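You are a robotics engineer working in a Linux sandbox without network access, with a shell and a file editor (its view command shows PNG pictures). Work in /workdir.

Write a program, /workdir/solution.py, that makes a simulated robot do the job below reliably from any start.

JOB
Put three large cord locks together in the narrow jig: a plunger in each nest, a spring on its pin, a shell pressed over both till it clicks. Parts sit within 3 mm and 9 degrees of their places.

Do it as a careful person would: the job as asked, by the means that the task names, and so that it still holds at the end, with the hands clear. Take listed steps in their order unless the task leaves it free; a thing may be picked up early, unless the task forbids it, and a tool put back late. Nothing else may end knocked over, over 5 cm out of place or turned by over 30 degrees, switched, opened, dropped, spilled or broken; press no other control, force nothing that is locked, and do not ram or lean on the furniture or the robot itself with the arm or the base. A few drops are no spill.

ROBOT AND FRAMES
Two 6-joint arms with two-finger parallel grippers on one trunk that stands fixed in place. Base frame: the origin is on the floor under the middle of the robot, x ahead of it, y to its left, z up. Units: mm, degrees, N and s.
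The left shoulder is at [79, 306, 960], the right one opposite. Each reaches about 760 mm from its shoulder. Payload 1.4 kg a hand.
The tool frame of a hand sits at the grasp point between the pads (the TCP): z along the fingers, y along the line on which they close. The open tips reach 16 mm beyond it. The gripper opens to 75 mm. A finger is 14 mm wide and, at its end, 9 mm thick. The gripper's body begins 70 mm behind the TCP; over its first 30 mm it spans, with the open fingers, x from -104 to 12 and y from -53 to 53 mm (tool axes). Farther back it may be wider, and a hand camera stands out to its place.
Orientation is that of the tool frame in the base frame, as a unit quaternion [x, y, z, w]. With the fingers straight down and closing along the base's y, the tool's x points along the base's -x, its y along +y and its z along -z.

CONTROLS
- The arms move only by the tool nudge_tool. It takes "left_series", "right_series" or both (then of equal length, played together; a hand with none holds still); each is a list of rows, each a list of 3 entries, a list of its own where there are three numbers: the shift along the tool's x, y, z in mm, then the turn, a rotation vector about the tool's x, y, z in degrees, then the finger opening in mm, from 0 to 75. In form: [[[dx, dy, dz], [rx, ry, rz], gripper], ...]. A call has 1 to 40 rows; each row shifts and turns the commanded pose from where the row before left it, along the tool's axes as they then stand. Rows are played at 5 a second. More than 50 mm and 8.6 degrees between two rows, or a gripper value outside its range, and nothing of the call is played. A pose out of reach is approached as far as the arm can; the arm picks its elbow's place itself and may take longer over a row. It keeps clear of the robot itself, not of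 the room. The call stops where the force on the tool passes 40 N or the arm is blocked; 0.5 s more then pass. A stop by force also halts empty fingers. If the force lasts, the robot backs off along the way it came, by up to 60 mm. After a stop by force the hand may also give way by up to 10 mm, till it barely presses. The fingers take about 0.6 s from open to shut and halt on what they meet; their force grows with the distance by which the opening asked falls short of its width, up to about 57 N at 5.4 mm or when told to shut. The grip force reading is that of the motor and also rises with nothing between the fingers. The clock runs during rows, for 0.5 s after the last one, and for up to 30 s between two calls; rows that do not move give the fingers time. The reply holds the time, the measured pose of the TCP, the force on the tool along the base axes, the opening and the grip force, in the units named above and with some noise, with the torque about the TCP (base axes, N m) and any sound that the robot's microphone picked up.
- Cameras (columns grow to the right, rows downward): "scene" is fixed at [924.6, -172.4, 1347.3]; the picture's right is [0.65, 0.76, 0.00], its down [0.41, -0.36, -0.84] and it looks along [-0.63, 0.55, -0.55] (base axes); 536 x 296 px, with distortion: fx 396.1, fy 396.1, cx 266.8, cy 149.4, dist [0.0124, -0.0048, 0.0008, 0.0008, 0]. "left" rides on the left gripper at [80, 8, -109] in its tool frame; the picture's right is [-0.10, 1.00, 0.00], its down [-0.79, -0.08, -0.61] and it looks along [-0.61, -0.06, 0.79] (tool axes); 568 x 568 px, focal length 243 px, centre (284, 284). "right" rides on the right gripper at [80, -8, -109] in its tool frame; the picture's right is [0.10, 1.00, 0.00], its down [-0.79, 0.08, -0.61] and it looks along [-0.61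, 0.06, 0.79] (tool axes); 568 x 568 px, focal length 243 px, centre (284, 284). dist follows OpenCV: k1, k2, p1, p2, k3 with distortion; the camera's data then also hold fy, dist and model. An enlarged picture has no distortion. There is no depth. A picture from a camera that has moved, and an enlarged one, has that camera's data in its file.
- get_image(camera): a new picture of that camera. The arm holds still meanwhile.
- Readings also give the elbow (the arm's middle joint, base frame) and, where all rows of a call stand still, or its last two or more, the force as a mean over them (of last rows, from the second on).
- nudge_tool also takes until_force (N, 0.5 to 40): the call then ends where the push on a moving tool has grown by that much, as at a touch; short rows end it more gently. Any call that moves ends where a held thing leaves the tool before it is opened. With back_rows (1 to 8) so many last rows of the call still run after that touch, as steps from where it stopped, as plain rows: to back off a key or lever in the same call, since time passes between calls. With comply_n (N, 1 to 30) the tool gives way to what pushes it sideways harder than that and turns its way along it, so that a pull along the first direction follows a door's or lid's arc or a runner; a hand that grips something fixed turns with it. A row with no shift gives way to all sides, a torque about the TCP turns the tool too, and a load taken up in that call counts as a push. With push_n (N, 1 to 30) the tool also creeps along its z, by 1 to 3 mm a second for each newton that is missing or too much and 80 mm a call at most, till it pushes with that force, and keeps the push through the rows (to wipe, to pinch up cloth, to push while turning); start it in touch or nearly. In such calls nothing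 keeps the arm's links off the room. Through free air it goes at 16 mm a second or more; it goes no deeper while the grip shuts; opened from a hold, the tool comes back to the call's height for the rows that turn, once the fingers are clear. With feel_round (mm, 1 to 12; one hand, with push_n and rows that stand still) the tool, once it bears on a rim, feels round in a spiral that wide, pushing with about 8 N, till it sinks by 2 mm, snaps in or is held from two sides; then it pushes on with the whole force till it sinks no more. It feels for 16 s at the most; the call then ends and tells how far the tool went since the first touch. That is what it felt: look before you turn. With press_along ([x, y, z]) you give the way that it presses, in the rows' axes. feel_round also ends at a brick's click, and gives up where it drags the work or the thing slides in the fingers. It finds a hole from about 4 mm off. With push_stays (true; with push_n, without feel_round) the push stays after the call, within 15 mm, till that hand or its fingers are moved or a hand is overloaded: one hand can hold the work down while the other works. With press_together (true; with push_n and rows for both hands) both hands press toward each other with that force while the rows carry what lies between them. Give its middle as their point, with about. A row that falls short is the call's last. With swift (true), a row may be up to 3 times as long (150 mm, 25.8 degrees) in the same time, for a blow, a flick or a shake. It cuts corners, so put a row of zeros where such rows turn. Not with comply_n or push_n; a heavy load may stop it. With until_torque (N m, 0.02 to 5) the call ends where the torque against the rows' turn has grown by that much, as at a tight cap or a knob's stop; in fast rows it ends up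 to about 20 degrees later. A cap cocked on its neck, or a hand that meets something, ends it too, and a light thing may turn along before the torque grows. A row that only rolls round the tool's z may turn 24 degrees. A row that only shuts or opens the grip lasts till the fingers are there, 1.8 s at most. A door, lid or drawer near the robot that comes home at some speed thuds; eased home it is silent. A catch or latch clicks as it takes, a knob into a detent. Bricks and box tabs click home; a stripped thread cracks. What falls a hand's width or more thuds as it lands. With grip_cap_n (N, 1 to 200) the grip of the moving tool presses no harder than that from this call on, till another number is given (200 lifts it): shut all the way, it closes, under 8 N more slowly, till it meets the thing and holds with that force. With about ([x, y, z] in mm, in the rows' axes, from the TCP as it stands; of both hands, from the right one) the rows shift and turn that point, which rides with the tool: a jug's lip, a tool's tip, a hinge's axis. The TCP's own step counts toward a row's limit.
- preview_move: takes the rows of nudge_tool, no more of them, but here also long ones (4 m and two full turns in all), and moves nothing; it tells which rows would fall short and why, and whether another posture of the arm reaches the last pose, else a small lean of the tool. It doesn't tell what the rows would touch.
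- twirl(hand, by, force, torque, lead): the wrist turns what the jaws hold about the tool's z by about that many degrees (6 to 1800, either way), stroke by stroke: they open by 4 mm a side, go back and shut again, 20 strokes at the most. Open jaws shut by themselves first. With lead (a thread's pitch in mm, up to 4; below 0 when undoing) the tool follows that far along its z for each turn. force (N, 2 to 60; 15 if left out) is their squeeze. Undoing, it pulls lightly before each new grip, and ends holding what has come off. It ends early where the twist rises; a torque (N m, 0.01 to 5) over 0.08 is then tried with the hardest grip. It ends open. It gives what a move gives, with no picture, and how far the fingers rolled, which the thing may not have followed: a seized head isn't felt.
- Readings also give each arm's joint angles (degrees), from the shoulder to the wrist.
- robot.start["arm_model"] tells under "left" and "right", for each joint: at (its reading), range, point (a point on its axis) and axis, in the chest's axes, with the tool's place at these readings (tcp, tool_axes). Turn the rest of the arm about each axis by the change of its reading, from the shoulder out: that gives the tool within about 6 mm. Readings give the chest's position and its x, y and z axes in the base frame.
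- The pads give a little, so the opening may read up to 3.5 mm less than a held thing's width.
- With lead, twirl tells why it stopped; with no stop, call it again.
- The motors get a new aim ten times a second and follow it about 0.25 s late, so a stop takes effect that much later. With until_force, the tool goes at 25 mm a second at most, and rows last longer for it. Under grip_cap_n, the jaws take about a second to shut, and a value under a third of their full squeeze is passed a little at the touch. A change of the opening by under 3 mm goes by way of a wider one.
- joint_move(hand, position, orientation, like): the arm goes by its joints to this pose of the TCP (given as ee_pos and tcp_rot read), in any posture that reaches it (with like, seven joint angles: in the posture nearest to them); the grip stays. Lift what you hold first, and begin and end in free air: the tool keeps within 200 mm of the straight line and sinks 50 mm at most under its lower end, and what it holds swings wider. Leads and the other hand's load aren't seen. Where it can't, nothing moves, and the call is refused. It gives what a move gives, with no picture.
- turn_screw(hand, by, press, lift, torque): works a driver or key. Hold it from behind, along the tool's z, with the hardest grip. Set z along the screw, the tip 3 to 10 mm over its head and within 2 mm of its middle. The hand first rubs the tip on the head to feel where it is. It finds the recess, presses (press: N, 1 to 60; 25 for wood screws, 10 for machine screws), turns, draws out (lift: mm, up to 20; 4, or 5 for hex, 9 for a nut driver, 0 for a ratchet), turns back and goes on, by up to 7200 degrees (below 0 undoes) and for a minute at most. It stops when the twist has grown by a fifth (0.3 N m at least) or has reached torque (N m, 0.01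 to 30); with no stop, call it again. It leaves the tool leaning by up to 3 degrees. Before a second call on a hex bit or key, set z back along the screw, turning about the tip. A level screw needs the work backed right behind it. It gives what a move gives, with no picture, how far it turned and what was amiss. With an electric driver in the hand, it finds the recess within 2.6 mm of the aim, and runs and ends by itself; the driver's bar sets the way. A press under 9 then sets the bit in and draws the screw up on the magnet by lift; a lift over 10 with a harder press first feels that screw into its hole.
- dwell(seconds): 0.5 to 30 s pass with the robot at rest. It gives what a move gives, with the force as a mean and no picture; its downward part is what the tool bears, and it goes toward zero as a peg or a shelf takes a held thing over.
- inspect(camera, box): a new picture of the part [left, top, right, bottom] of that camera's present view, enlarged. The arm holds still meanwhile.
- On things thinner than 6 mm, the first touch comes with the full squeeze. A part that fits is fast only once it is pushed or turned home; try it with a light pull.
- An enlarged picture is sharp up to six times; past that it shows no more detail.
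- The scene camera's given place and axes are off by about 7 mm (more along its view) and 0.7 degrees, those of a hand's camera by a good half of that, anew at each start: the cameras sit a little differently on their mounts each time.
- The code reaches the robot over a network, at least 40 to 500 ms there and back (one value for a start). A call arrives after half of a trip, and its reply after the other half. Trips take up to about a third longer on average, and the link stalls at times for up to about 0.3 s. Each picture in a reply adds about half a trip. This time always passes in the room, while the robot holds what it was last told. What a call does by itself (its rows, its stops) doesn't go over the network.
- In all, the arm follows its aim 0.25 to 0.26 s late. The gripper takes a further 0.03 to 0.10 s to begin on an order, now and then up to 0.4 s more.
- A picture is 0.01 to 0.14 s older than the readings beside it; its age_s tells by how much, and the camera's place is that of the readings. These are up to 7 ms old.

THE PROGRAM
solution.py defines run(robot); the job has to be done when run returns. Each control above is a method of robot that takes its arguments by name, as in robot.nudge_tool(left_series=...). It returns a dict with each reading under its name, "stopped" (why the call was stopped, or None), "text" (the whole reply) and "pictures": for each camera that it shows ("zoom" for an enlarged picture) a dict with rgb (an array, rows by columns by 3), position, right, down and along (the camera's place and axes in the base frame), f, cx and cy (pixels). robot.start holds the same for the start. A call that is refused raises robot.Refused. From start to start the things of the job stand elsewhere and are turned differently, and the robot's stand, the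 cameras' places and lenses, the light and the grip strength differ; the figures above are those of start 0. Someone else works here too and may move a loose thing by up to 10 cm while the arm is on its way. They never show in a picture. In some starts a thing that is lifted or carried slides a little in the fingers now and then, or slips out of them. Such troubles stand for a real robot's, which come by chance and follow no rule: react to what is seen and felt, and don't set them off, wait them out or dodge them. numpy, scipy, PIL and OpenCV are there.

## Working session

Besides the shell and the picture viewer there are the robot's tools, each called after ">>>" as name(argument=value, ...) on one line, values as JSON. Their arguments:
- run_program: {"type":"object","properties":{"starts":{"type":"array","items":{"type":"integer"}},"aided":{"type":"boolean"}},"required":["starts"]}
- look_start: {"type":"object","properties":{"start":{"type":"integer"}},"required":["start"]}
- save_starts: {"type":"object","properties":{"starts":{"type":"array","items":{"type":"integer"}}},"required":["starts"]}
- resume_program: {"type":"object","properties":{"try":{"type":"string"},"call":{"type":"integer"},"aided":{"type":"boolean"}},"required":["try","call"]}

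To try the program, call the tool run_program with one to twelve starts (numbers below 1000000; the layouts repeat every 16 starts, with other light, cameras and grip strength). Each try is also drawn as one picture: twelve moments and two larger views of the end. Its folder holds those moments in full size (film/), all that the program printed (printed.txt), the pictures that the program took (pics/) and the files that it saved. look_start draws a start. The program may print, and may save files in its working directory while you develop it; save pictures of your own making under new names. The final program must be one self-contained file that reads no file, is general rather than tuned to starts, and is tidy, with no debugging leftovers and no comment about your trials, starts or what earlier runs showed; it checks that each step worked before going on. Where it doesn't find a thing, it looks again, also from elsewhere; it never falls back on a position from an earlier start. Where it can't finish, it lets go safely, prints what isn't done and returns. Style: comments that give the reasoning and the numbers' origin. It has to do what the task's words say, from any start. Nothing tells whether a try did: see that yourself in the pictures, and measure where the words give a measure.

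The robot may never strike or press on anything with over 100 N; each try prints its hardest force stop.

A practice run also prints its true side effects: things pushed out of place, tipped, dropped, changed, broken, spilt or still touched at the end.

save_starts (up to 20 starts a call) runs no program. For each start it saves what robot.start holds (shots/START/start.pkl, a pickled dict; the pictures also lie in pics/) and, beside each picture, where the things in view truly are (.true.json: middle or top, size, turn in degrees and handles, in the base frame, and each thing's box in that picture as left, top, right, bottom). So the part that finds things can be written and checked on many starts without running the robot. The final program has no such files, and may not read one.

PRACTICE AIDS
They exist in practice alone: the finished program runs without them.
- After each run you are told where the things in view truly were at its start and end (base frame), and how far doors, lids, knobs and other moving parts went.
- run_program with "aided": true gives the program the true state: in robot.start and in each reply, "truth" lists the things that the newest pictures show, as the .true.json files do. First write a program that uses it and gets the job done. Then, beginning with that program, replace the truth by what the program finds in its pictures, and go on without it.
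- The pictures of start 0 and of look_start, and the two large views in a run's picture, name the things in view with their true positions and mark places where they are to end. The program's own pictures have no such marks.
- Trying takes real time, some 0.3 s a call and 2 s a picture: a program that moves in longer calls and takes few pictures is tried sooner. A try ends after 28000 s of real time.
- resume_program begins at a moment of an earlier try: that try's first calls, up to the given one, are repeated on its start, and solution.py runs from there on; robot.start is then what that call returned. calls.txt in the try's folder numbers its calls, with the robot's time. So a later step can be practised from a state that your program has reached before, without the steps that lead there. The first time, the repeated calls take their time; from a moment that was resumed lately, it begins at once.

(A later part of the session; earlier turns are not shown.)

```bash
cd /workdir/dev; cat p1_geom.py p2_shape.py p3_models.py
```

```text
import copy
import functools

import cv2
import numpy as np
from scipy.linalg import block_diag
from scipy.spatial import ConvexHull
from scipy.spatial.transform import Rotation

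# ----------------------------------------------------------------------------
# Geometry. Poses are 4 x 4 matrices, lengths mm, angles radians unless named deg.
# ----------------------------------------------------------------------------
X, Y, Z = np.eye(3)
DEG = np.pi / 180


def norm(v):
    return float(np.linalg.norm(v))


def unit(v):
    v = np.asarray(v, float)
    return v / np.maximum(np.linalg.norm(v, axis=-1, keepdims=True), 1e-12)


def rot(v):
    """Rotation matrix of a rotation vector."""
    return cv2.Rodrigues(np.array(v, float))[0]


def rotvec(R):
    return Rotation.from_matrix(R).as_rotvec()


def pose(R=None, p=(0, 0, 0)):
    T = np.eye(4)
    if R is not None:
        T[:3, :3] = R
    T[:3, 3] = p
    return T


def shift(*p):
    return pose(None, p[0] if len(p) == 1 else p)


def inv(T):
    return pose(T[:3, :3].T, -T[:3, :3].T @ T[:3, 3])


def apply(T, points):
    return np.asarray(points, float) @ T[:3, :3].T + T[:3, 3]


def nudged(T, d):
    """T shifted by d[:3] and turned about its own origin by d[3:], in the outer axes."""
    return pose(rot(d[3:]) @ T[:3, :3], T[:3, 3] + d[:3])


def gap(A, B):
    """The d for which nudged(B, d) is A."""
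    return np.r_[A[:3, 3] - B[:3, 3], rotvec(A[:3, :3] @ B[:3, :3].T)]


def screw(axis, point, by):
    R = rot(axis * by)
    return pose(R, point - R @ point)


def skew(v):
    return np.array([[0, -v[2], v[1]], [v[2], 0, -v[0]], [-v[1], v[0], 0.0]])


def angle(a, b):
    return float(np.arccos(np.clip(unit(a) @ unit(b), -1, 1)))


def swing(a, b):
    """The least rotation that takes direction a to direction b."""
    return rot(unit(np.cross(a, b)) * angle(a, b))


def heading(v):
    return float(np.arctan2(v[1], v[0]))


def box(x, y, z):
    """Corners of a box; each side is a (low, high) pair or a half width."""
    sides = [s if np.ndim(s) else (-s, s) for s in (x, y, z)]
    return np.array([[a, b, c] for a in sides[0] for b in sides[1] for c in sides[2]], float)


class Shape:
    """What a thing looks like: its edges, and the convex solids that can hide edges."""

    def __init__(self):
        self.edges = np.zeros((0, 4, 3))      # two ends and the normals of the two faces
        self.sharp = np.zeros(0, bool)        # seen also where both faces look at the camera
        self.bright = np.zeros(0, bool)       # as an outline, brighter than what is behind it
        self.owner = np.zeros(0, int)         # the solid that cannot hide this edge
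        self.solids, self.balls = [], []      # each solid's planes, and a ball that holds it
        self.cuts = []                        # boxes cut out of the first solid's edges
        self.corners = np.zeros((0, 3))

    def _add(self, edges, sharp, bright, owner):
        n = len(edges)
        self.edges = np.concatenate([self.edges, edges])
        self.sharp = np.r_[self.sharp, np.broadcast_to(sharp, n)]
        self.bright = np.r_[self.bright, np.full(n, bright)]
        self.owner = np.r_[self.owner, np.full(n, owner)]

    def solid(self, points, edges=True, hides=True, crease=50, bright=False):
        points = np.asarray(points, float)
        hull = ConvexHull(points)
        self.corners = np.r_[self.corners, points[hull.vertices]]
        if hides:
            self.solids.append(np.unique(hull.equations.round(5), axis=0))
            middle = (points.min(0) + points.max(0)) / 2
            self.balls.append((middle, np.linalg.norm(points - middle, axis=1).max()))
        if edges:
            face, side = np.nonzero(hull.neighbors > np.arange(len(hull.neighbors))[:, None])
            n0, n1 = hull.equations[face, :3], hull.equations[hull.neighbors[face, side], :3]
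            ends = [points[hull.simplices[face, (side + k) % 3]] for k in (1, 2)]
            cos = (n0 * n1).sum(1)
            real = cos < 0.99999
            self._add(np.stack([*ends, n0, n1], 1)[real], cos[real] < np.cos(crease * DEG),
                      bright, len(self.solids) - 1 if hides else -1)
        return self

    def line(self, points, facing, owner=-1):
        """A sharp edge along a polyline, seen from the side that `facing` points to."""
        p = np.asarray(points, float)
        n = np.broadcast_to(unit(facing), p[1:].shape)
        self._add(np.stack([p[:-1], p[1:], n, n], 1), True, False, owner)
        return self

    def probe(self, *args):
        return Probe(*args)

    def hides(self, points, eye, margin=-0.15, owner=None):
        """Which points lie behind or inside a solid (grown by margin), seen from eye."""
        hidden = np.zeros(len(points), bool)
        rays = unit(points - eye)
        for k, (planes, (middle, radius)) in enumerate(zip(self.solids, self.balls)):
            near = (middle - eye) @ (middle - eye) - (rays @ (middle - eye)) ** 2 < (radius + 1) ** 2
            if owner is not None:
                near &= owner != k
            if not near.any():
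                continue
            at_point = points[near] @ planes[:, :3].T + planes[:, 3] - margin
            at_eye = planes[:, :3] @ eye + planes[:, 3] - margin
            with np.errstate(divide='ignore', invalid='ignore'):
                t = at_point / (at_point - at_eye)
            enter = np.where(at_point > 0, np.where(at_eye > 0, 2, t), 0).max(1)
            leave = np.where((at_point <= 0) & (at_eye > 0), t, 1).min(1)
            hidden[near] |= enter < leave
        return hidden

    def samples(self, eye, step):
        """Points on the edges seen from eye, with directions and outward normals (or zeros)."""
        a, b, n0, n1 = self.edges.transpose(1, 0, 2)
        sight = unit(eye - (a + b) / 2)
        f0, f1 = (n0 * sight).sum(1), (n1 * sight).sum(1)
        outline = f0 * f1 < 0
        # A crease next to a face that is seen nearly edge-on cannot be told from the outline.
        seen = outline | (self.sharp & (np.minimum(f0, f1) > 0.12))
        a, d = a[seen], (b - a)[seen]
        ends = np.cumsum(np.linalg.norm(np.cross(d, sight[seen]), axis=1))
        at = np.arange(step / 2, ends[-1] if len(ends) else 0, step)
        i = np.searchsorted(ends, at)
        starts = np.r_[0, ends][i]
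        points = a[i] + d[i] * ((at - starts) / (ends[i] - starts))[:, None]
        out = ((n0 + n1) * (outline & self.bright)[:, None])[seen][i]
        owner = self.owner[seen][i]
        keep = ~self.hides(points, eye, owner=owner)
        for low, high in self.cuts:
            keep &= ~((points > low) & (points < high)).all(1)
        return points[keep], unit(d[i])[keep], out[keep]


# ----------------------------------------------------------------------------
# The things. All sizes were measured from enlarged pictures.
# A part's frame: origin in its middle, x along its length, z up as it sits in the jig.
# The jig's and the board's: origin on the table, x along the length.
# ----------------------------------------------------------------------------
TABLE = 740.0
NEST_PITCH, NEST_FLOOR, NEST_RIM = 68.5, 16.8, 24.1
BOARD_TOP = 9.0
PLUNGER_HALF = np.array([15.33, 3.12, 11.4])
SHELL_HALF = np.array([20.83, 6.48, 14.04])
SPRING_HALF = np.array([2.6, 2.6, 8.4])
NOTCH_FLOOR, PIN_TIP = 3.34, 12.95
MOUTH = 15.8, 3.5
FINGER_TIP = 16.0


def rectangle(a, b, z, x=0.0):
    return [[x - a, -b, z], [x + a, -b, z], [x + a, b, z], [x - a, b, z], [x - a, -b, z]]


def oval(a, b, power, y, count=40):
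    t = (np.arange(count) + 0.5) * 2 * np.pi / count
    r = (np.abs(np.cos(t)) ** power + np.abs(np.sin(t)) ** power) ** (-1 / power)
    return np.c_[a * r * np.cos(t), np.full(count, y), b * r * np.sin(t)]


def hole(x, y, z, radius):
    t = np.linspace(0, 2 * np.pi, 17)
    return np.c_[x + radius * np.cos(t), np.full(17, y), z + radius * np.sin(t)]


def disc(radius, z, count=12, x=0.0, y=0.0):
    t = np.arange(count) * 2 * np.pi / count
    return np.c_[x + radius * np.cos(t), y + radius * np.sin(t), np.full(count, z)]


def jig_shape(detail=True):
    shape = Shape().solid(box(105.1, 26.0, (0, NEST_FLOOR)))
    # The foot of the bar lies in its own soft shadow, which would pull the fit outward.
    shape.cuts = [([-106, -27, -1], [106, 27, 0.5])]
    for side in (-1, 1):
        shape.solid(box((side * 105.1, side * 127.4), 12, (0, 3.6)))
    for x in NEST_PITCH * np.arange(-1, 2):
        shape.solid(box((x - 19.65, x + 19.65), 7.18, (NEST_FLOOR, NEST_RIM)), hides=not detail)
        if detail:
            shape.line(rectangle(17.1, 4.94, NEST_RIM, x), Z).line(rectangle(15.8, 3.5, 22.5, x), Z)
            for side in (-1, 1):
                for (a, b), (c, d) in ((((-19.65, 19.65), (3.5, 7.18)), ((-19.65, 19.65), (4.94, 7.18))),
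                                       (((15.8, 19.65), (-7.18, 7.18)), ((17.1, 19.65), (-7.18, 7.18)))):
                    shape.solid(np.r_[box(a, b, (NEST_FLOOR, 22.5)), box(c, d, (NEST_FLOOR, NEST_RIM))]
                                * [side, side, 1] + [x, 0, 0], edges=False)
    return shape


# The board's holders as boxes: for shells, springs and plungers.
BOARD_HOLDERS = [((x - a, x + a), (y - b, y + b), (BOARD_TOP, top)) for x in (-75.4, 0, 75.4)
                 for a, y, b, top in ((14.4, 46.5, 3.0, 30.5), (1.2, 2.0, 1.2, 16.5), (18.6, -43.5, 5.7, 14.9))]


def board_shape():
    shape = Shape().solid(box(110, 64, (0.8, BOARD_TOP)))
    for k, holder in enumerate(BOARD_HOLDERS):
        if k % 3 != 1:
            shape.solid(box(*holder))
    return shape


def plunger_shape():
    a, h, b = PLUNGER_HALF
    notch = 3.36
    shape = Shape().solid(np.concatenate([oval(a - inset, b - inset, 5.2, side * y, 48) for side in (-1, 1)
                                          for y, inset in ((h, 0.58), (h - 0.58, 0))]),
                          crease=180, bright=True, hides=False)
    shape.cuts = [([-notch + 0.1, -5, 10], [notch - 0.1, -1.6, 12]), ([-notch + 0.1, 1.6, 10], [notch - 0.1, 5, 12])]
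    shape.solid(box(a - 2, h - 0.1, (2 - b, NOTCH_FLOOR)), edges=False)
    for side in (-1, 1):
        shape.solid(np.r_[box((side * notch, side * 10), h - 0.1, (2 - b, b - 0.4)),
                          box((side * notch, side * (a - 1)), h - 0.1, (4 - b, b - 4))], edges=False)
        y = side * h
        shape.line(hole(-8.71, y, 4.24, 3.83), side * Y).line(hole(8.71, y, 4.24, 3.83), side * Y)
        shape.line([[-notch, y, b - 0.5], [-notch, y, NOTCH_FLOOR], [notch, y, NOTCH_FLOOR],
                    [notch, y, b - 0.5]], side * Y)
        shape.line([[side * notch, 0.5 - h, b], [side * notch, h - 0.5, b]], Z)
    return shape.solid(np.r_[disc(1.37, NOTCH_FLOOR), disc(1.37, 10.9), disc(0.58, PIN_TIP)], crease=180)


def shell_shape():
    a, h, b = SHELL_HALF
    rings = ((h, 2.94), (5.44, 0.94), (3.48, 0))
    shape = Shape().solid(np.concatenate([oval(a - inset, b - inset, 2.63, side * y)
                                          for side in (-1, 1) for y, inset in rings]), crease=180, bright=True)
    for side in (-1, 1):
        y = side * h
        shape.line(hole(-8.73, y, 0, 3.68), side * Y, 0).line(hole(8.73, y, 0, 3.68), side * Y, 0)
        shape.line([[-0.9, y, -3.55], [0.9, y, -3.55], [0.9, y, 2.6], [-0.9, y, 2.6], [-0.9, y, -3.55]],
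                   side * Y, 0)
    # The mouth follows the rounded underside.
    x = np.linspace(-MOUTH[0], MOUTH[0], 9)
    lip = np.c_[x, np.full(9, MOUTH[1]), -b * (1 - np.abs(x / a) ** 2.63) ** (1 / 2.63)]
    rim = np.r_[lip, lip[::-1] * [1, -1, 1], lip[:1]]
    for ends in zip(rim, rim[1:]):
        shape.line(ends, np.mean(ends, 0) * [0.035, 0.04, 0] - Z, 0)
    return shape


# A finger's cross-sections in the tool frame, y counted from the pad's face.
FINGER = np.array([[(5.4, 3.7, -50), (7.2, 22.9, -50), (-63.1, 23.2, -50), (-63.8, 4.7, -50)],
                   [(4.0, 0.5, -12.8), (6.8, 7.65, -12.8), (-30.1, 7.8, -12.8), (-29.8, 0.67, -12.8)],
                   [(5.2, 0, 16), (5.95, 2.76, 16), (-5.0, 2.3, 16), (-5.2, -0.13, 16)]])


def finger_shape(width):
    shape = Shape()
    for side in (-1, 1):
        root, knee, tip = (FINGER + Y * width / 2) * [1, side, 1]
        shape.solid(np.r_[root, knee], crease=180).solid(np.r_[knee, tip], crease=180)
    shape.cuts = [([-200, -200, -200], [200, 200, -25]), ([-200, -200, -13.2], [200, 200, -12.4])]
    return shape


def hand_shape(width):
    """The fingers with the gripper's body behind them, for what they hide."""
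    shape = finger_shape(width)
    for side in (-1, 1):
        shape.solid(box((-70, 8), side * (width / 2 + np.array([0, 27])), (-75, -49)), edges=False)
    return shape.solid(box((-104, 12), 56, (-110, -62)), edges=False).solid(
        box((-80, -8), 36, (-260, -100)), edges=False)


class Coil(Shape):
    """A spring has no outline of its own: it is fitted as a cylinder to the patch of its wires."""

    def probe(self, view, body, *rest):
        # The patch's border is only good to 0.6 mm: both sides must keep pulling.
        return Probe(view.wires(body.T), body, *rest, soft=0.6)


def leaflet_shape():
    """An A3 sheet that leans back by 30 degrees on a stand."""
    sheet = [[-210, -96.5, 0], [-210, 55, 264], [210, 55, 264], [210, -96.5, 0], [-210, -96.5, 0]]
    return Shape().solid(np.r_[sheet, box(210, 96.5, (0, 0))], edges=False).line(sheet, [0, -0.87, 0.5], 0)


def block(x, y, z):
    return Shape().solid(box(x, y, z), edges=False)


JIG, JIG_PLAIN, BOARD, LEAFLET = jig_shape(), jig_shape(False), board_shape(), leaflet_shape()
# The jig is screwed to the bench, so the bench's own things are given in the jig's frame:
# the mat, the part of it that belongs to this job, the sideboard and the next work place.
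MAT = (-700, 280), (-320, 400)
WORK = (-310, 280), (-320, 200)
SIDEBOARD = (290, 800), (-97, 900), (0, 306)
NEXT_PLACE = (-700, -315), (-320, 100), (0, 45)
NEXT_LEAFLET = shift(-487, 192, 0)
# The robot's cross bar and mast, in the base frame.
CROSS_BAR = (-165, 165), (-430, 430), (785, 850)
MAST = (-35, 35), (-35, 35), (850, 1600)


class Kind:
    """A kind of part.

    rests: how it can lie on a level surface: the turn from upright, and the yaws that differ.
    twins: the turns that leave it looking the same.
    grips: the axis that the fingers close along, the point that they aim at, and a cost.
    bite: how far the fingertips reach beyond that point.
    squeeze: by how many mm the fingers are asked to shut further than the part is thick.
    seat: the height of its middle over the table when it is in its place.
    drop: how far above that place it is let go.
    """

    def __init__(self, name, shape, half, rests, twins, grips, bite, squeeze, seat, drop=0.0):
        self.name, self.shape, self.half, self.grips = name, shape, half, grips
        self.rests = [(rot(turn * DEG), span * DEG) for turn, span in rests]
        self.twins = np.array([pose(R) for R in twins])
        self.bite, self.squeeze, self.seat, self.drop = bite, squeeze, seat, drop

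    def height(self, R):
        """Of its middle over the surface that it rests on."""
        return float(-(self.shape.corners @ R[2]).min())


HALF_TURN = [np.eye(3), rot(Z * np.pi)]
PLUNGER = Kind('plunger', plunger_shape(), PLUNGER_HALF, [(0 * X, 180), (90 * X, 360), (90 * Y, 360)], HALF_TURN,
               [(Y, 5.5 * Z, 0.0), (X, 3 * Z, 1.5)] + [(a * Z, b * 8.5 * X, 4.0) for a in (-1, 1) for b in (-1, 1)],
               bite=4.0, squeeze=3.0, seat=NEST_FLOOR + PLUNGER_HALF[2] + 0.6)
SPRING = Kind('spring', Coil().solid(np.r_[disc(2.6, -8.4, 24), disc(2.6, 8.4, 24)], hides=False, crease=180,
                                     bright=True), SPRING_HALF, [(0 * X, 1), (90 * X, 180)],
              [rot(X * end) @ rot(Z * yaw) for end in (0, np.pi) for yaw in np.arange(0, 360, 10) * DEG],
              [(Y, 5.2 * Z, 0.0)], bite=3.0, squeeze=3.2, seat=PLUNGER.seat + NOTCH_FLOOR + SPRING_HALF[2],
              drop=3.0)
SHELL = Kind('shell', shell_shape(), SHELL_HALF, [(0 * X, 180), (90 * X, 360), (180 * X, 180)], HALF_TURN,
             [(Y, 3 * Z, 0.0), (X, 0 * Z, 1.5), (Z, 0 * Z, 2.0), (-Z, 0 * Z, 2.0)],
             bite=6.0, squeeze=6.0, seat=PLUNGER.seat + 11)
KINDS = PLUNGER, SPRING, SHELL
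```

```bash
cd /workdir/dev; cat p4_fit.py p5_kin.py
```

```text
# ----------------------------------------------------------------------------
# Pictures, and the fit of shapes to the edges in them.
# ----------------------------------------------------------------------------
def spread(mm, deg):
    """Covariance of a pose from its standard deviations."""
    return np.diag(np.r_[np.broadcast_to(mm, 3), np.broadcast_to(deg, 3) * DEG] ** 2)


def round_kernel(radius):
    return cv2.getStructuringElement(cv2.MORPH_ELLIPSE, (2 * max(round(radius), 1) + 1,) * 2)


class Node:
    """A pose, in its parent's frame if it has one, and its covariance (None: it is given)."""

    def __init__(self, T, shape=None, cov=None, parent=None):
        self.shape, self.parent = shape, parent
        self.reset(T, cov)

    def reset(self, T, cov):
        self.local, self.prior, self.cov, self.prior_cov = T, T, cov, cov

    def loosen(self, mm, deg):
        """Take the last fit as the prior of the next, allowing for so much change."""
        self.reset(self.local, self.cov + spread(mm, deg))

    @property
    def T(self):
        return self.local if self.parent is None else self.parent.T @ self.local

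    def lineage(self):
        return [self] + ([] if self.parent is None else self.parent.lineage())

    def levers(self, points, pull):
        """For each free node that carries this one: how its six freedoms act on `pull` at the points."""
        for n in self.lineage():
            if n.cov is not None:
                R = np.eye(3) if n.parent is None else n.parent.T[:3, :3]
                yield n, np.c_[pull @ R, np.cross(points - n.T[:3, 3], pull) @ R]


def hidden(points, eye, things, margin=-0.15):
    result = np.zeros(len(points), bool)
    for thing in things:
        back = inv(thing.T)
        result |= thing.shape.hides(apply(back, points), apply(back, eye), margin)
    return result


class View:
    """One picture. `cam` is the Node of the camera's pose (x right, y down, z along)."""

    def __init__(self, picture, cam=None, blockers=()):
        self.rgb = picture['rgb']
        self.f, self.c = picture['f'], np.array([picture['cx'], picture['cy']]) - 0.5
        self.k1 = picture['dist'][0] if 'dist' in picture else 0.0
        self.size = np.array(self.rgb.shape[1::-1])
        axes = np.c_[picture['right'], picture['down'], picture['along']]
        self.read = pose(Rotation.from_matrix(axes).as_matrix(), picture['position'])
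        self.cam = cam or Node(self.read)
        self.blockers = list(blockers)        # nodes that may stand in the way, as the hands do
        self.fields, self.redrawn = {}, {}
        # The square root evens out the grain and brings up the edges of the dark jig.
        tone = np.sqrt(self.rgb.astype(np.float32) * 255 + 800)
        self.tone, self.grey = cv2.GaussianBlur(tone, (0, 0), 0.7), cv2.GaussianBlur(tone.mean(2), (0, 0), 0.45)

    def frozen(self):
        """This view with the camera taken as given, where it is now."""
        view = copy.copy(self)
        view.cam, view.redrawn = Node(self.cam.T), {}
        return view

    def project(self, points):
        p = apply(inv(self.cam.T), points)
        xy = p[..., :2] / np.maximum(p[..., 2:], 1.0)
        return xy * (1 + self.k1 * (xy ** 2).sum(-1, keepdims=True)) * self.f + self.c

    def rays(self, pixels):
        xy = (np.asarray(pixels, float) - self.c) / self.f
        xy = xy / (1 + self.k1 * (xy ** 2).sum(-1, keepdims=True))
        return unit(np.concatenate([xy, np.ones_like(xy[..., :1])], -1)) @ self.cam.T[:3, :3].T

    def on_level(self, pixels, z):
        eye, d = self.cam.T[:3, 3], self.rays(pixels)
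        return eye + d * ((z - eye[2]) / np.minimum(d[..., 2:], -0.02))

    def scale(self, point):
        """Pixels per mm at a point."""
        return self.f / max(apply(inv(self.cam.T), point)[2], 30.0)

    def inside(self, pixels, border=2):
        return ((pixels > border) & (pixels < self.size - 1 - border)).all(-1)

    def sample(self, image, pixels):
        p = pixels.astype(np.float32)
        return cv2.remap(image, p[..., 0], p[..., 1], cv2.INTER_LINEAR, borderMode=cv2.BORDER_REPLICATE)

    def ripple(self, kernel):
        """Near 1 where light and dark alternate within the kernel, but 0 at a plain edge."""
        depth = (cv2.morphologyEx(self.grey, cv2.MORPH_CLOSE, kernel)
                 - cv2.morphologyEx(self.grey, cv2.MORPH_OPEN, kernel))
        return depth ** 3 / (depth ** 3 + 11.0 ** 3)

    def wires(self, T):
        """This view, redrawn to be bright where wires cross the axis of a spring at T."""
        a, b = self.project(apply(T, [-Z, Z]))
        way, size = round(heading(b - a) / (10 * DEG)) % 18, max(round(self.scale(T[:3, 3])), 2)
        if (way, size) not in self.redrawn:
            # The kernel is 2 mm long, a little more than the pitch.
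            end = np.round(size * np.array([np.cos(way * 10 * DEG), np.sin(way * 10 * DEG)])).astype(int)
            kernel = cv2.line(np.zeros((2 * size + 1,) * 2, np.uint8), (size - end).tolist(),
                              (size + end).tolist(), 1)
            patch = cv2.morphologyEx(self.ripple(kernel), cv2.MORPH_CLOSE, round_kernel(0.7 * size))
            view = self.redrawn[way, size] = copy.copy(self)
            view.tone = np.dstack([cv2.GaussianBlur(patch * 100, (0, 0), 0.5 + 0.12 * size)] * 3)
            view.fields = {}
        return self.redrawn[way, size]

    def edge_field(self, blur):
        """Edge direction (angle doubled, so that both senses agree) times a levelled strength."""
        if blur not in self.fields:
            gx, gy = (cv2.Sobel(self.tone, cv2.CV_32F, *k) / 5.3 for k in ((1, 0), (0, 1)))
            power = (gx * gx + gy * gy).mean(2)
            field = np.dstack([(gx * gx - gy * gy).mean(2), 2 * (gx * gy).mean(2)])
            self.fields[blur] = cv2.GaussianBlur(field / (power + 7.0 ** 2)[..., None], (0, 0), blur)
        return self.fields[blur]

    def agreement(self, pixels, across, blur):
        """How well rows of pixels lie on edges of the picture that have the normals `across`."""
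        field = self.sample(self.edge_field(blur), pixels)
        score = (field[..., 0] * (across[..., 0] ** 2 - across[..., 1] ** 2)
                 + field[..., 1] * 2 * across[..., 0] * across[..., 1])
        return (score * self.inside(pixels)).mean(-1)

    def match(self, points, directions, blur):
        """The same for edge points in space (guess, point, 3) with their directions."""
        uv = self.project(points)
        return self.agreement(uv, unit(self.project(points + directions) - uv)[..., ::-1] * [1, -1], blur)

    def blocked(self, points, others=(), own=None):
        return hidden(points, self.cam.T[:3, 3], [o for o in others if o is not own and o not in self.blockers]) | \
            hidden(points, self.cam.T[:3, 3], [b for b in self.blockers if b is not own], 0.4)

    def lever(self, points, across):
        """How far points move along `across` in the picture, per mm that they move in space."""
        uv = self.project(points)
        return np.stack([((self.project(points + 0.01 * e) - uv) * across).sum(1) * 100 for e in (X, Y, Z)], 1)


class Probe:
    """The picture's edge strength across each visible edge point of a body in a view."""

    def __init__(self, view, body, others, reach, step=5.0, soft=0.0):
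        self.view, self.body, self.soft = view, body, soft * view.scale(body.T[:3, 3])
        reach = max(reach, 2.5 * self.soft + 2)
        eye = view.cam.T[:3, 3]
        step = max(step / view.scale(body.T[:3, 3]), 0.25)
        p, d, out = body.shape.samples(apply(inv(body.T), eye), step)
        p, d, out = apply(body.T, p), d @ body.T[:3, :3].T, out @ body.T[:3, :3].T
        keep = view.inside(view.project(p)) & ((p - eye) @ view.cam.T[:3, 2] > 20)
        self.whole = int(keep.sum())
        keep[keep] = ~view.blocked(p[keep], others, body)
        p, d, out = p[keep], d[keep], out[keep]
        self.n, self.points, self.directions = len(p), p, d
        if self.n < 3:
            self.n = 0
            return
        self.uv = view.project(p)
        along = unit(view.project(p + 0.1 * d) - self.uv)
        self.across = along[:, ::-1] * [1, -1]
        self.lever = pull = view.lever(p, self.across)
        self.offsets = np.arange(-reach, reach + 0.1, 0.5 if reach < 8 else 1.0)
        grid = self.uv[:, None] + self.across[:, None] * self.offsets[None, :, None]
        slope = sum(view.sample(view.tone, grid + s * 0.75 * self.across[:, None] + t * along[:, None]) * s
                    for s in (-1, 1) for t in (-1.5, 0, 1.5)) / 3
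        strength = np.linalg.norm(slope, axis=2) / np.sqrt(3)
        side = np.sign(((np.cross(d, unit(p - eye)) * out).sum(1))
                       * (np.cross(d, unit(p - eye)) * pull).sum(1))
        strength[slope.sum(2) * side[:, None] > 0] *= 0.35
        # Only ridges count, each at its own sub-pixel place.
        left, mid, right = strength[:, :-2], strength[:, 1:-1], strength[:, 2:]
        ridge = (mid >= left) & (mid > right)
        fine = 0.5 * (left - right) / np.minimum(left - 2 * mid + right, -1e-6)
        self.places = self.offsets[1:-1] + np.clip(fine, -0.5, 0.5) * (self.offsets[1] - self.offsets[0])
        # Grain gives slopes of 1 to 2 levels; from about 8 on an edge is certain.
        self.weights = np.where(ridge, mid ** 3 / (mid ** 3 + 6.0 ** 3) * (1 + mid / 60), 0.0)

    def seek(self, span):
        """Pull toward the shift of the whole outline, up to span mm, that suits the picture best."""
        reach = min(span * self.view.scale(self.body.T[:3, 3]), 90)
        step = max(1.5, reach / 22)
        shifts = grid(*[np.arange(-reach, reach + 0.1, step)] * 2)
        pick = np.linspace(0, self.n - 1, min(self.n, 160)).astype(int)
        scores = self.view.agreement(self.uv[pick] + shifts[:, None], self.across[pick], round(step * 0.8))
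        # Along a straight edge all shifts score alike: a slight bias keeps the least of them.
        best = shifts[(scores - 0.04 * (shifts ** 2).sum(1) / reach ** 2).argmax()]
        self.pull = lambda moved, blur: (self.across @ best, np.ones(self.n))

    def pull(self, moved, blur):
        """Per point: where the edge is expected, given the points have moved so, and how surely."""
        w = self.weights * np.exp(-0.5 * ((self.places - moved[:, None]) / max(blur, self.soft)) ** 2)
        total = w.sum(1)
        return (w * self.places).sum(1) / (total + 1e-9), total / (total + 0.25)

    def support(self, blur=1.0):
        """The share of the points that lie on an edge of the picture."""
        return float(np.minimum(self.pull(np.zeros(self.n), blur)[1] * 1.25, 1).mean()) if self.n else 0.0


def free_nodes(pairs):
    return list(dict.fromkeys(n for view, body in pairs for n in view.cam.lineage() + body.lineage()
                              if n.cov is not None))


def remember(nodes):
    """A function that puts these nodes back as they are now."""
    saved = [(n, n.local, n.cov) for n in nodes]

    def restore():
        for n, local, cov in saved:
            n.local, n.cov = local, cov
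    return restore


def fit(pairs, others=(), blurs=(4, 2, 1), step=5.0, seek=0.0):
    """Move the free nodes till the shapes lie on the pictures' edges. pairs: (view, body).

    Each round probes the pictures anew and pulls every edge point toward the ridges within
    about `blur` pixels. With `seek`, a first round looks for the last outline up to so many mm off.
    Returns the last probes, taken at the result.
    """
    bodies = list(dict.fromkeys([b for _, b in pairs] + list(others)))
    nodes = free_nodes(pairs)
    slot = {n: slice(6 * k, 6 * k + 6) for k, n in enumerate(nodes)}
    size = 6 * len(nodes)
    for turn, blur in enumerate(([2] if seek else []) + list(blurs) if nodes else ()):
        probes = [b.shape.probe(v, b, bodies, 2.5 * blur + 2, step) for v, b in pairs]
        if seek and not turn and probes[-1].n:
            probes[-1].seek(seek)
        probes = [p for p in probes if p.n]
        H0, g0, rows = np.zeros((size, size)), np.zeros(size), []
        for n in nodes:
            H0[slot[n], slot[n]] = np.linalg.inv(n.prior_cov)
            g0[slot[n]] = H0[slot[n], slot[n]] @ gap(n.prior, n.local)
        for p in probes:
            rows.append(np.zeros((p.n, size)))
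            for n, part in (*p.body.levers(p.points, p.lever), *p.view.cam.levers(p.points, -p.lever)):
                rows[-1][:, slot[n]] += part
        d, H = np.zeros(size), H0
        for _ in range(8):
            H, g = H0.copy(), g0.copy()
            for p, J in zip(probes, rows):
                target, sure = p.pull(J @ d, blur)
                # Neighbouring points share their errors: each counts as good to 2 pixels only.
                JW = J.T * (sure / max(2.0, blur, p.soft) ** 2)
                H += JW @ J
                g += JW @ target
            d = np.linalg.solve(H, g)
        cov = np.linalg.inv(H)
        for n in nodes:
            n.local, n.cov = nudged(n.local, d[slot[n]]), cov[slot[n], slot[n]]
    return [b.shape.probe(v, b, bodies, 4, step) for v, b in pairs]


def observe(sights, others=(), least=0.55):
    """Fit one (view, body, seek) after the other, keeping only those that the pictures bear out.

    Right fits have a support of 0.7 or more, wrong ones 0.5 or less.
    Returns each one's support, 0 if it was not kept, or None if too little of it is in sight.
    """
    others = [*others, *(body for _, body, _ in sights)]
    kept, before, result = [], [], []
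    for view, body, seek in sights:
        if Probe(view, body, others, 2, 3.0).n < 10:
            result.append(None)
            continue
        pairs = kept + [(view, body)]
        restore = remember(free_nodes(pairs))
        after = [p.support() for p in fit(pairs, others, step=4.0, seek=seek)]
        if after[-1] >= least and all(new > old - 0.12 for new, old in zip(after, before)):
            kept, before = pairs, after
            result.append(after[-1])
        else:
            restore()
            result.append(0.0)
    return result


def peaks(guesses, scores, apart, count):
    """Indices of the best guesses that differ from each other by more than `apart`."""
    chosen, open_ = [], np.ones(len(scores), bool)
    while len(chosen) < count and open_.any():
        k = int(np.where(open_, scores, -np.inf).argmax())
        chosen.append(k)
        open_ &= (np.abs(guesses - guesses[k]) > apart).any(1)
    return chosen


def grid(*axes):
    return np.stack(np.meshgrid(*axes, indexing='ij'), -1).reshape(-1, len(axes))


def mean_support(probes):
    return sum(p.support() * p.n for p in probes) / max(sum(p.n for p in probes), 1)


def register(view, mover, bodies, wide_deg, others=(), tries=3):
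    """Fit `mover`, which carries the camera, to bodies of known pose if it may be off by so many degrees."""
    start, eye = mover.local, view.cam.T[:3, 3]
    probes = [Probe(view, b, [*bodies, *others], 2, 8.0) for b in bodies]
    if sum(p.n for p in probes) < 20:
        return 0.0
    points, directions = (np.concatenate([getattr(p, k) for p in probes]) for k in ('points', 'directions'))
    pick = np.linspace(0, len(points) - 1, 200).astype(int)
    step = max(3.0 / view.f, wide_deg * DEG / 14)
    pans = np.arange(-wide_deg * DEG, wide_deg * DEG + step / 2, step)
    sight = unit(points.mean(0) - eye)
    side = unit(np.cross(sight, view.cam.T[:3, 0]))
    turns = grid(pans, pans, np.linspace(-1, 1, 7) * wide_deg * DEG) @ [side, np.cross(sight, side), sight]
    R = Rotation.from_rotvec(turns).as_matrix()
    scores = view.match((points[pick] - eye) @ R + eye, directions[pick] @ R, round(step * view.f * 0.8))
    results = []
    for k in peaks(turns, scores, 2.5 * step, tries):
        mover.local = screw(turns[k], eye, 1.0) @ start
        support = mean_support(fit([(view, b) for b in bodies], others, (6, 4, 2, 1), 7.0))
        results.append((support, mover.local, mover.cov))
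    support, mover.local, mover.cov = max(results, key=lambda r: r[0])
    return support


# ----------------------------------------------------------------------------
# Arm kinematics.
# ----------------------------------------------------------------------------
JOINTS = [0, 1, 3, 4, 5, 6]                   # the third of the seven readings is no joint


def read_pose(reply, hand):
    return pose(Rotation.from_quat(reply[hand + '_tcp_rot']).as_matrix(), reply[hand + '_ee_pos'])


class Chain:
    """An arm: base turn, three parallel pitch joints, then two wrist joints whose axes meet."""

    def __init__(self, start, hand):
        model = start['arm_model'][hand]
        chest = pose(Rotation.from_matrix(np.array(start['chest axes']).T).as_matrix(),
                     start['chest position'])
        at = np.array(model['at'])[JOINTS] * DEG
        axes = unit(np.array(model['axis'])[JOINTS]) @ chest[:3, :3].T
        points = apply(chest, np.array(model['point'])[JOINTS])
        self.limits = np.array(model['range'])[JOINTS] * DEG
        # Undo the readings to get the axes at zero.
        undo = np.eye(4)
        self.axes, self.points = np.zeros((6, 3)), np.zeros((6, 3))
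        for k in range(6):
            self.axes[k], self.points[k] = undo[:3, :3] @ axes[k], apply(undo, points[k])
            undo = screw(self.axes[k], self.points[k], -at[k]) @ undo
        tool = pose(Rotation.from_matrix(np.array(model['tool_axes']).T).as_matrix(), model['tcp'])
        self.tool = undo @ chest @ tool
        # The wrist's centre, and the arm's plane at zero with (out, up) as its coordinates.
        self.wrist = self.points[4] + self.axes[4] * ((self.points[5] - self.points[4]) @ self.axes[4])
        self.out = unit(np.cross(self.axes[1], Z))
        self.flat = [complex((p - self.points[0]) @ self.out, p[2])
                     for p in (*self.points[1:4], self.wrist)]

    def links(self, q):
        frames = [np.eye(4)]
        for k in range(6):
            frames.append(frames[-1] @ screw(self.axes[k], self.points[k], q[k]))
        return frames

    def forward(self, q):
        return self.links(q)[6] @ self.tool

    def jacobian(self, q):
        """The tool's shift and turn (base axes) per radian of each joint."""
        frames = self.links(q)
        tcp = (frames[6] @ self.tool)[:3, 3]
        axes = np.array([F[:3, :3] @ a for F, a in zip(frames, self.axes)])
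        points = np.array([apply(F, p) for F, p in zip(frames, self.points)])
        return np.c_[np.cross(axes, tcp - points), axes].T

    def skeleton(self, q):
        """Shoulder, elbow, forearm's end and wrist centre for joint angles (..., 6)."""
        pitch = np.cumsum(q[..., 1:4], -1)
        flat = self.flat[0] + np.cumsum(np.diff(self.flat) * np.exp(-1j * pitch), -1)
        flat = np.concatenate([np.full_like(flat[..., :1], self.flat[0]), flat], -1)
        way = heading(self.out) + q[..., :1] * np.sign(self.axes[0, 2])
        return np.stack([self.points[0, 0] + flat.real * np.cos(way),
                         self.points[0, 1] + flat.real * np.sin(way), flat.imag], -1)

    def inverse(self, T):
        """Joint angles (elbow up) for tool poses (..., 4, 4), and their least distance from a limit.

        That distance is negative out of reach.
        """
        D = np.asarray(T) @ inv(self.tool)
        wrist = D[..., :3, :3] @ self.wrist + D[..., :3, 3]
        dx, dy = wrist[..., 0] - self.points[0, 0], wrist[..., 1] - self.points[0, 1]
        turn = np.angle((dx + 1j * dy) * np.exp(-1j * heading(self.out)))
        c, s = np.cos(turn)[..., None], np.sin(turn)[..., None]
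        out = c * self.out + s * np.cross(Z, self.out)
        side = np.cross(Z, out)
        roll_axis = D[..., :3, :3] @ self.axes[5]
        # At zero the roll axis lies along the pitch axis: the fifth angle is the one between them.
        start = self.axes[5] @ self.axes[1]
        q5 = np.arccos(np.clip((roll_axis * side).sum(-1) * np.sign(start), -1, 1))
        bend_axis = unit(np.cross(side * np.sign(start), roll_axis))
        bend0 = complex(self.axes[4] @ self.out, self.axes[4, 2])
        pitch = -np.angle(((bend_axis * out).sum(-1) + 1j * bend_axis[..., 2]) / bend0)
        turned = D[..., :3, :3] @ self.axes[4]
        q6 = np.arctan2((np.cross(bend_axis, turned) * roll_axis).sum(-1), (bend_axis * turned).sum(-1))
        shoulder, elbow, fore, centre = self.flat
        span = np.hypot(dx, dy) + 1j * wrist[..., 2] - (centre - fore) * np.exp(-1j * pitch) - shoulder
        a, b, d = abs(elbow - shoulder), abs(fore - elbow), np.abs(span)
        cos_bend = (d * d - a * a - b * b) / (2 * a * b)
        bend = np.arccos(np.clip(cos_bend, -1, 1))
        upper = np.angle(span) + np.arctan2(b * np.sin(bend), a + b * np.cos(bend))
        q2 = np.angle(elbow - shoulder) - upper
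        q3 = np.angle(fore - elbow) - (upper - bend) - q2
        q = np.stack([turn * np.sign(self.axes[0, 2]), q2, q3, pitch - q2 - q3, q5, q6], -1)
        q = (q + np.pi) % (2 * np.pi) - np.pi
        room = np.minimum(q - self.limits[:, 0], self.limits[:, 1] - q).min(-1)
        return q, np.where(cos_bend > 1, (a + b - d) / a - 0.04, room)
```

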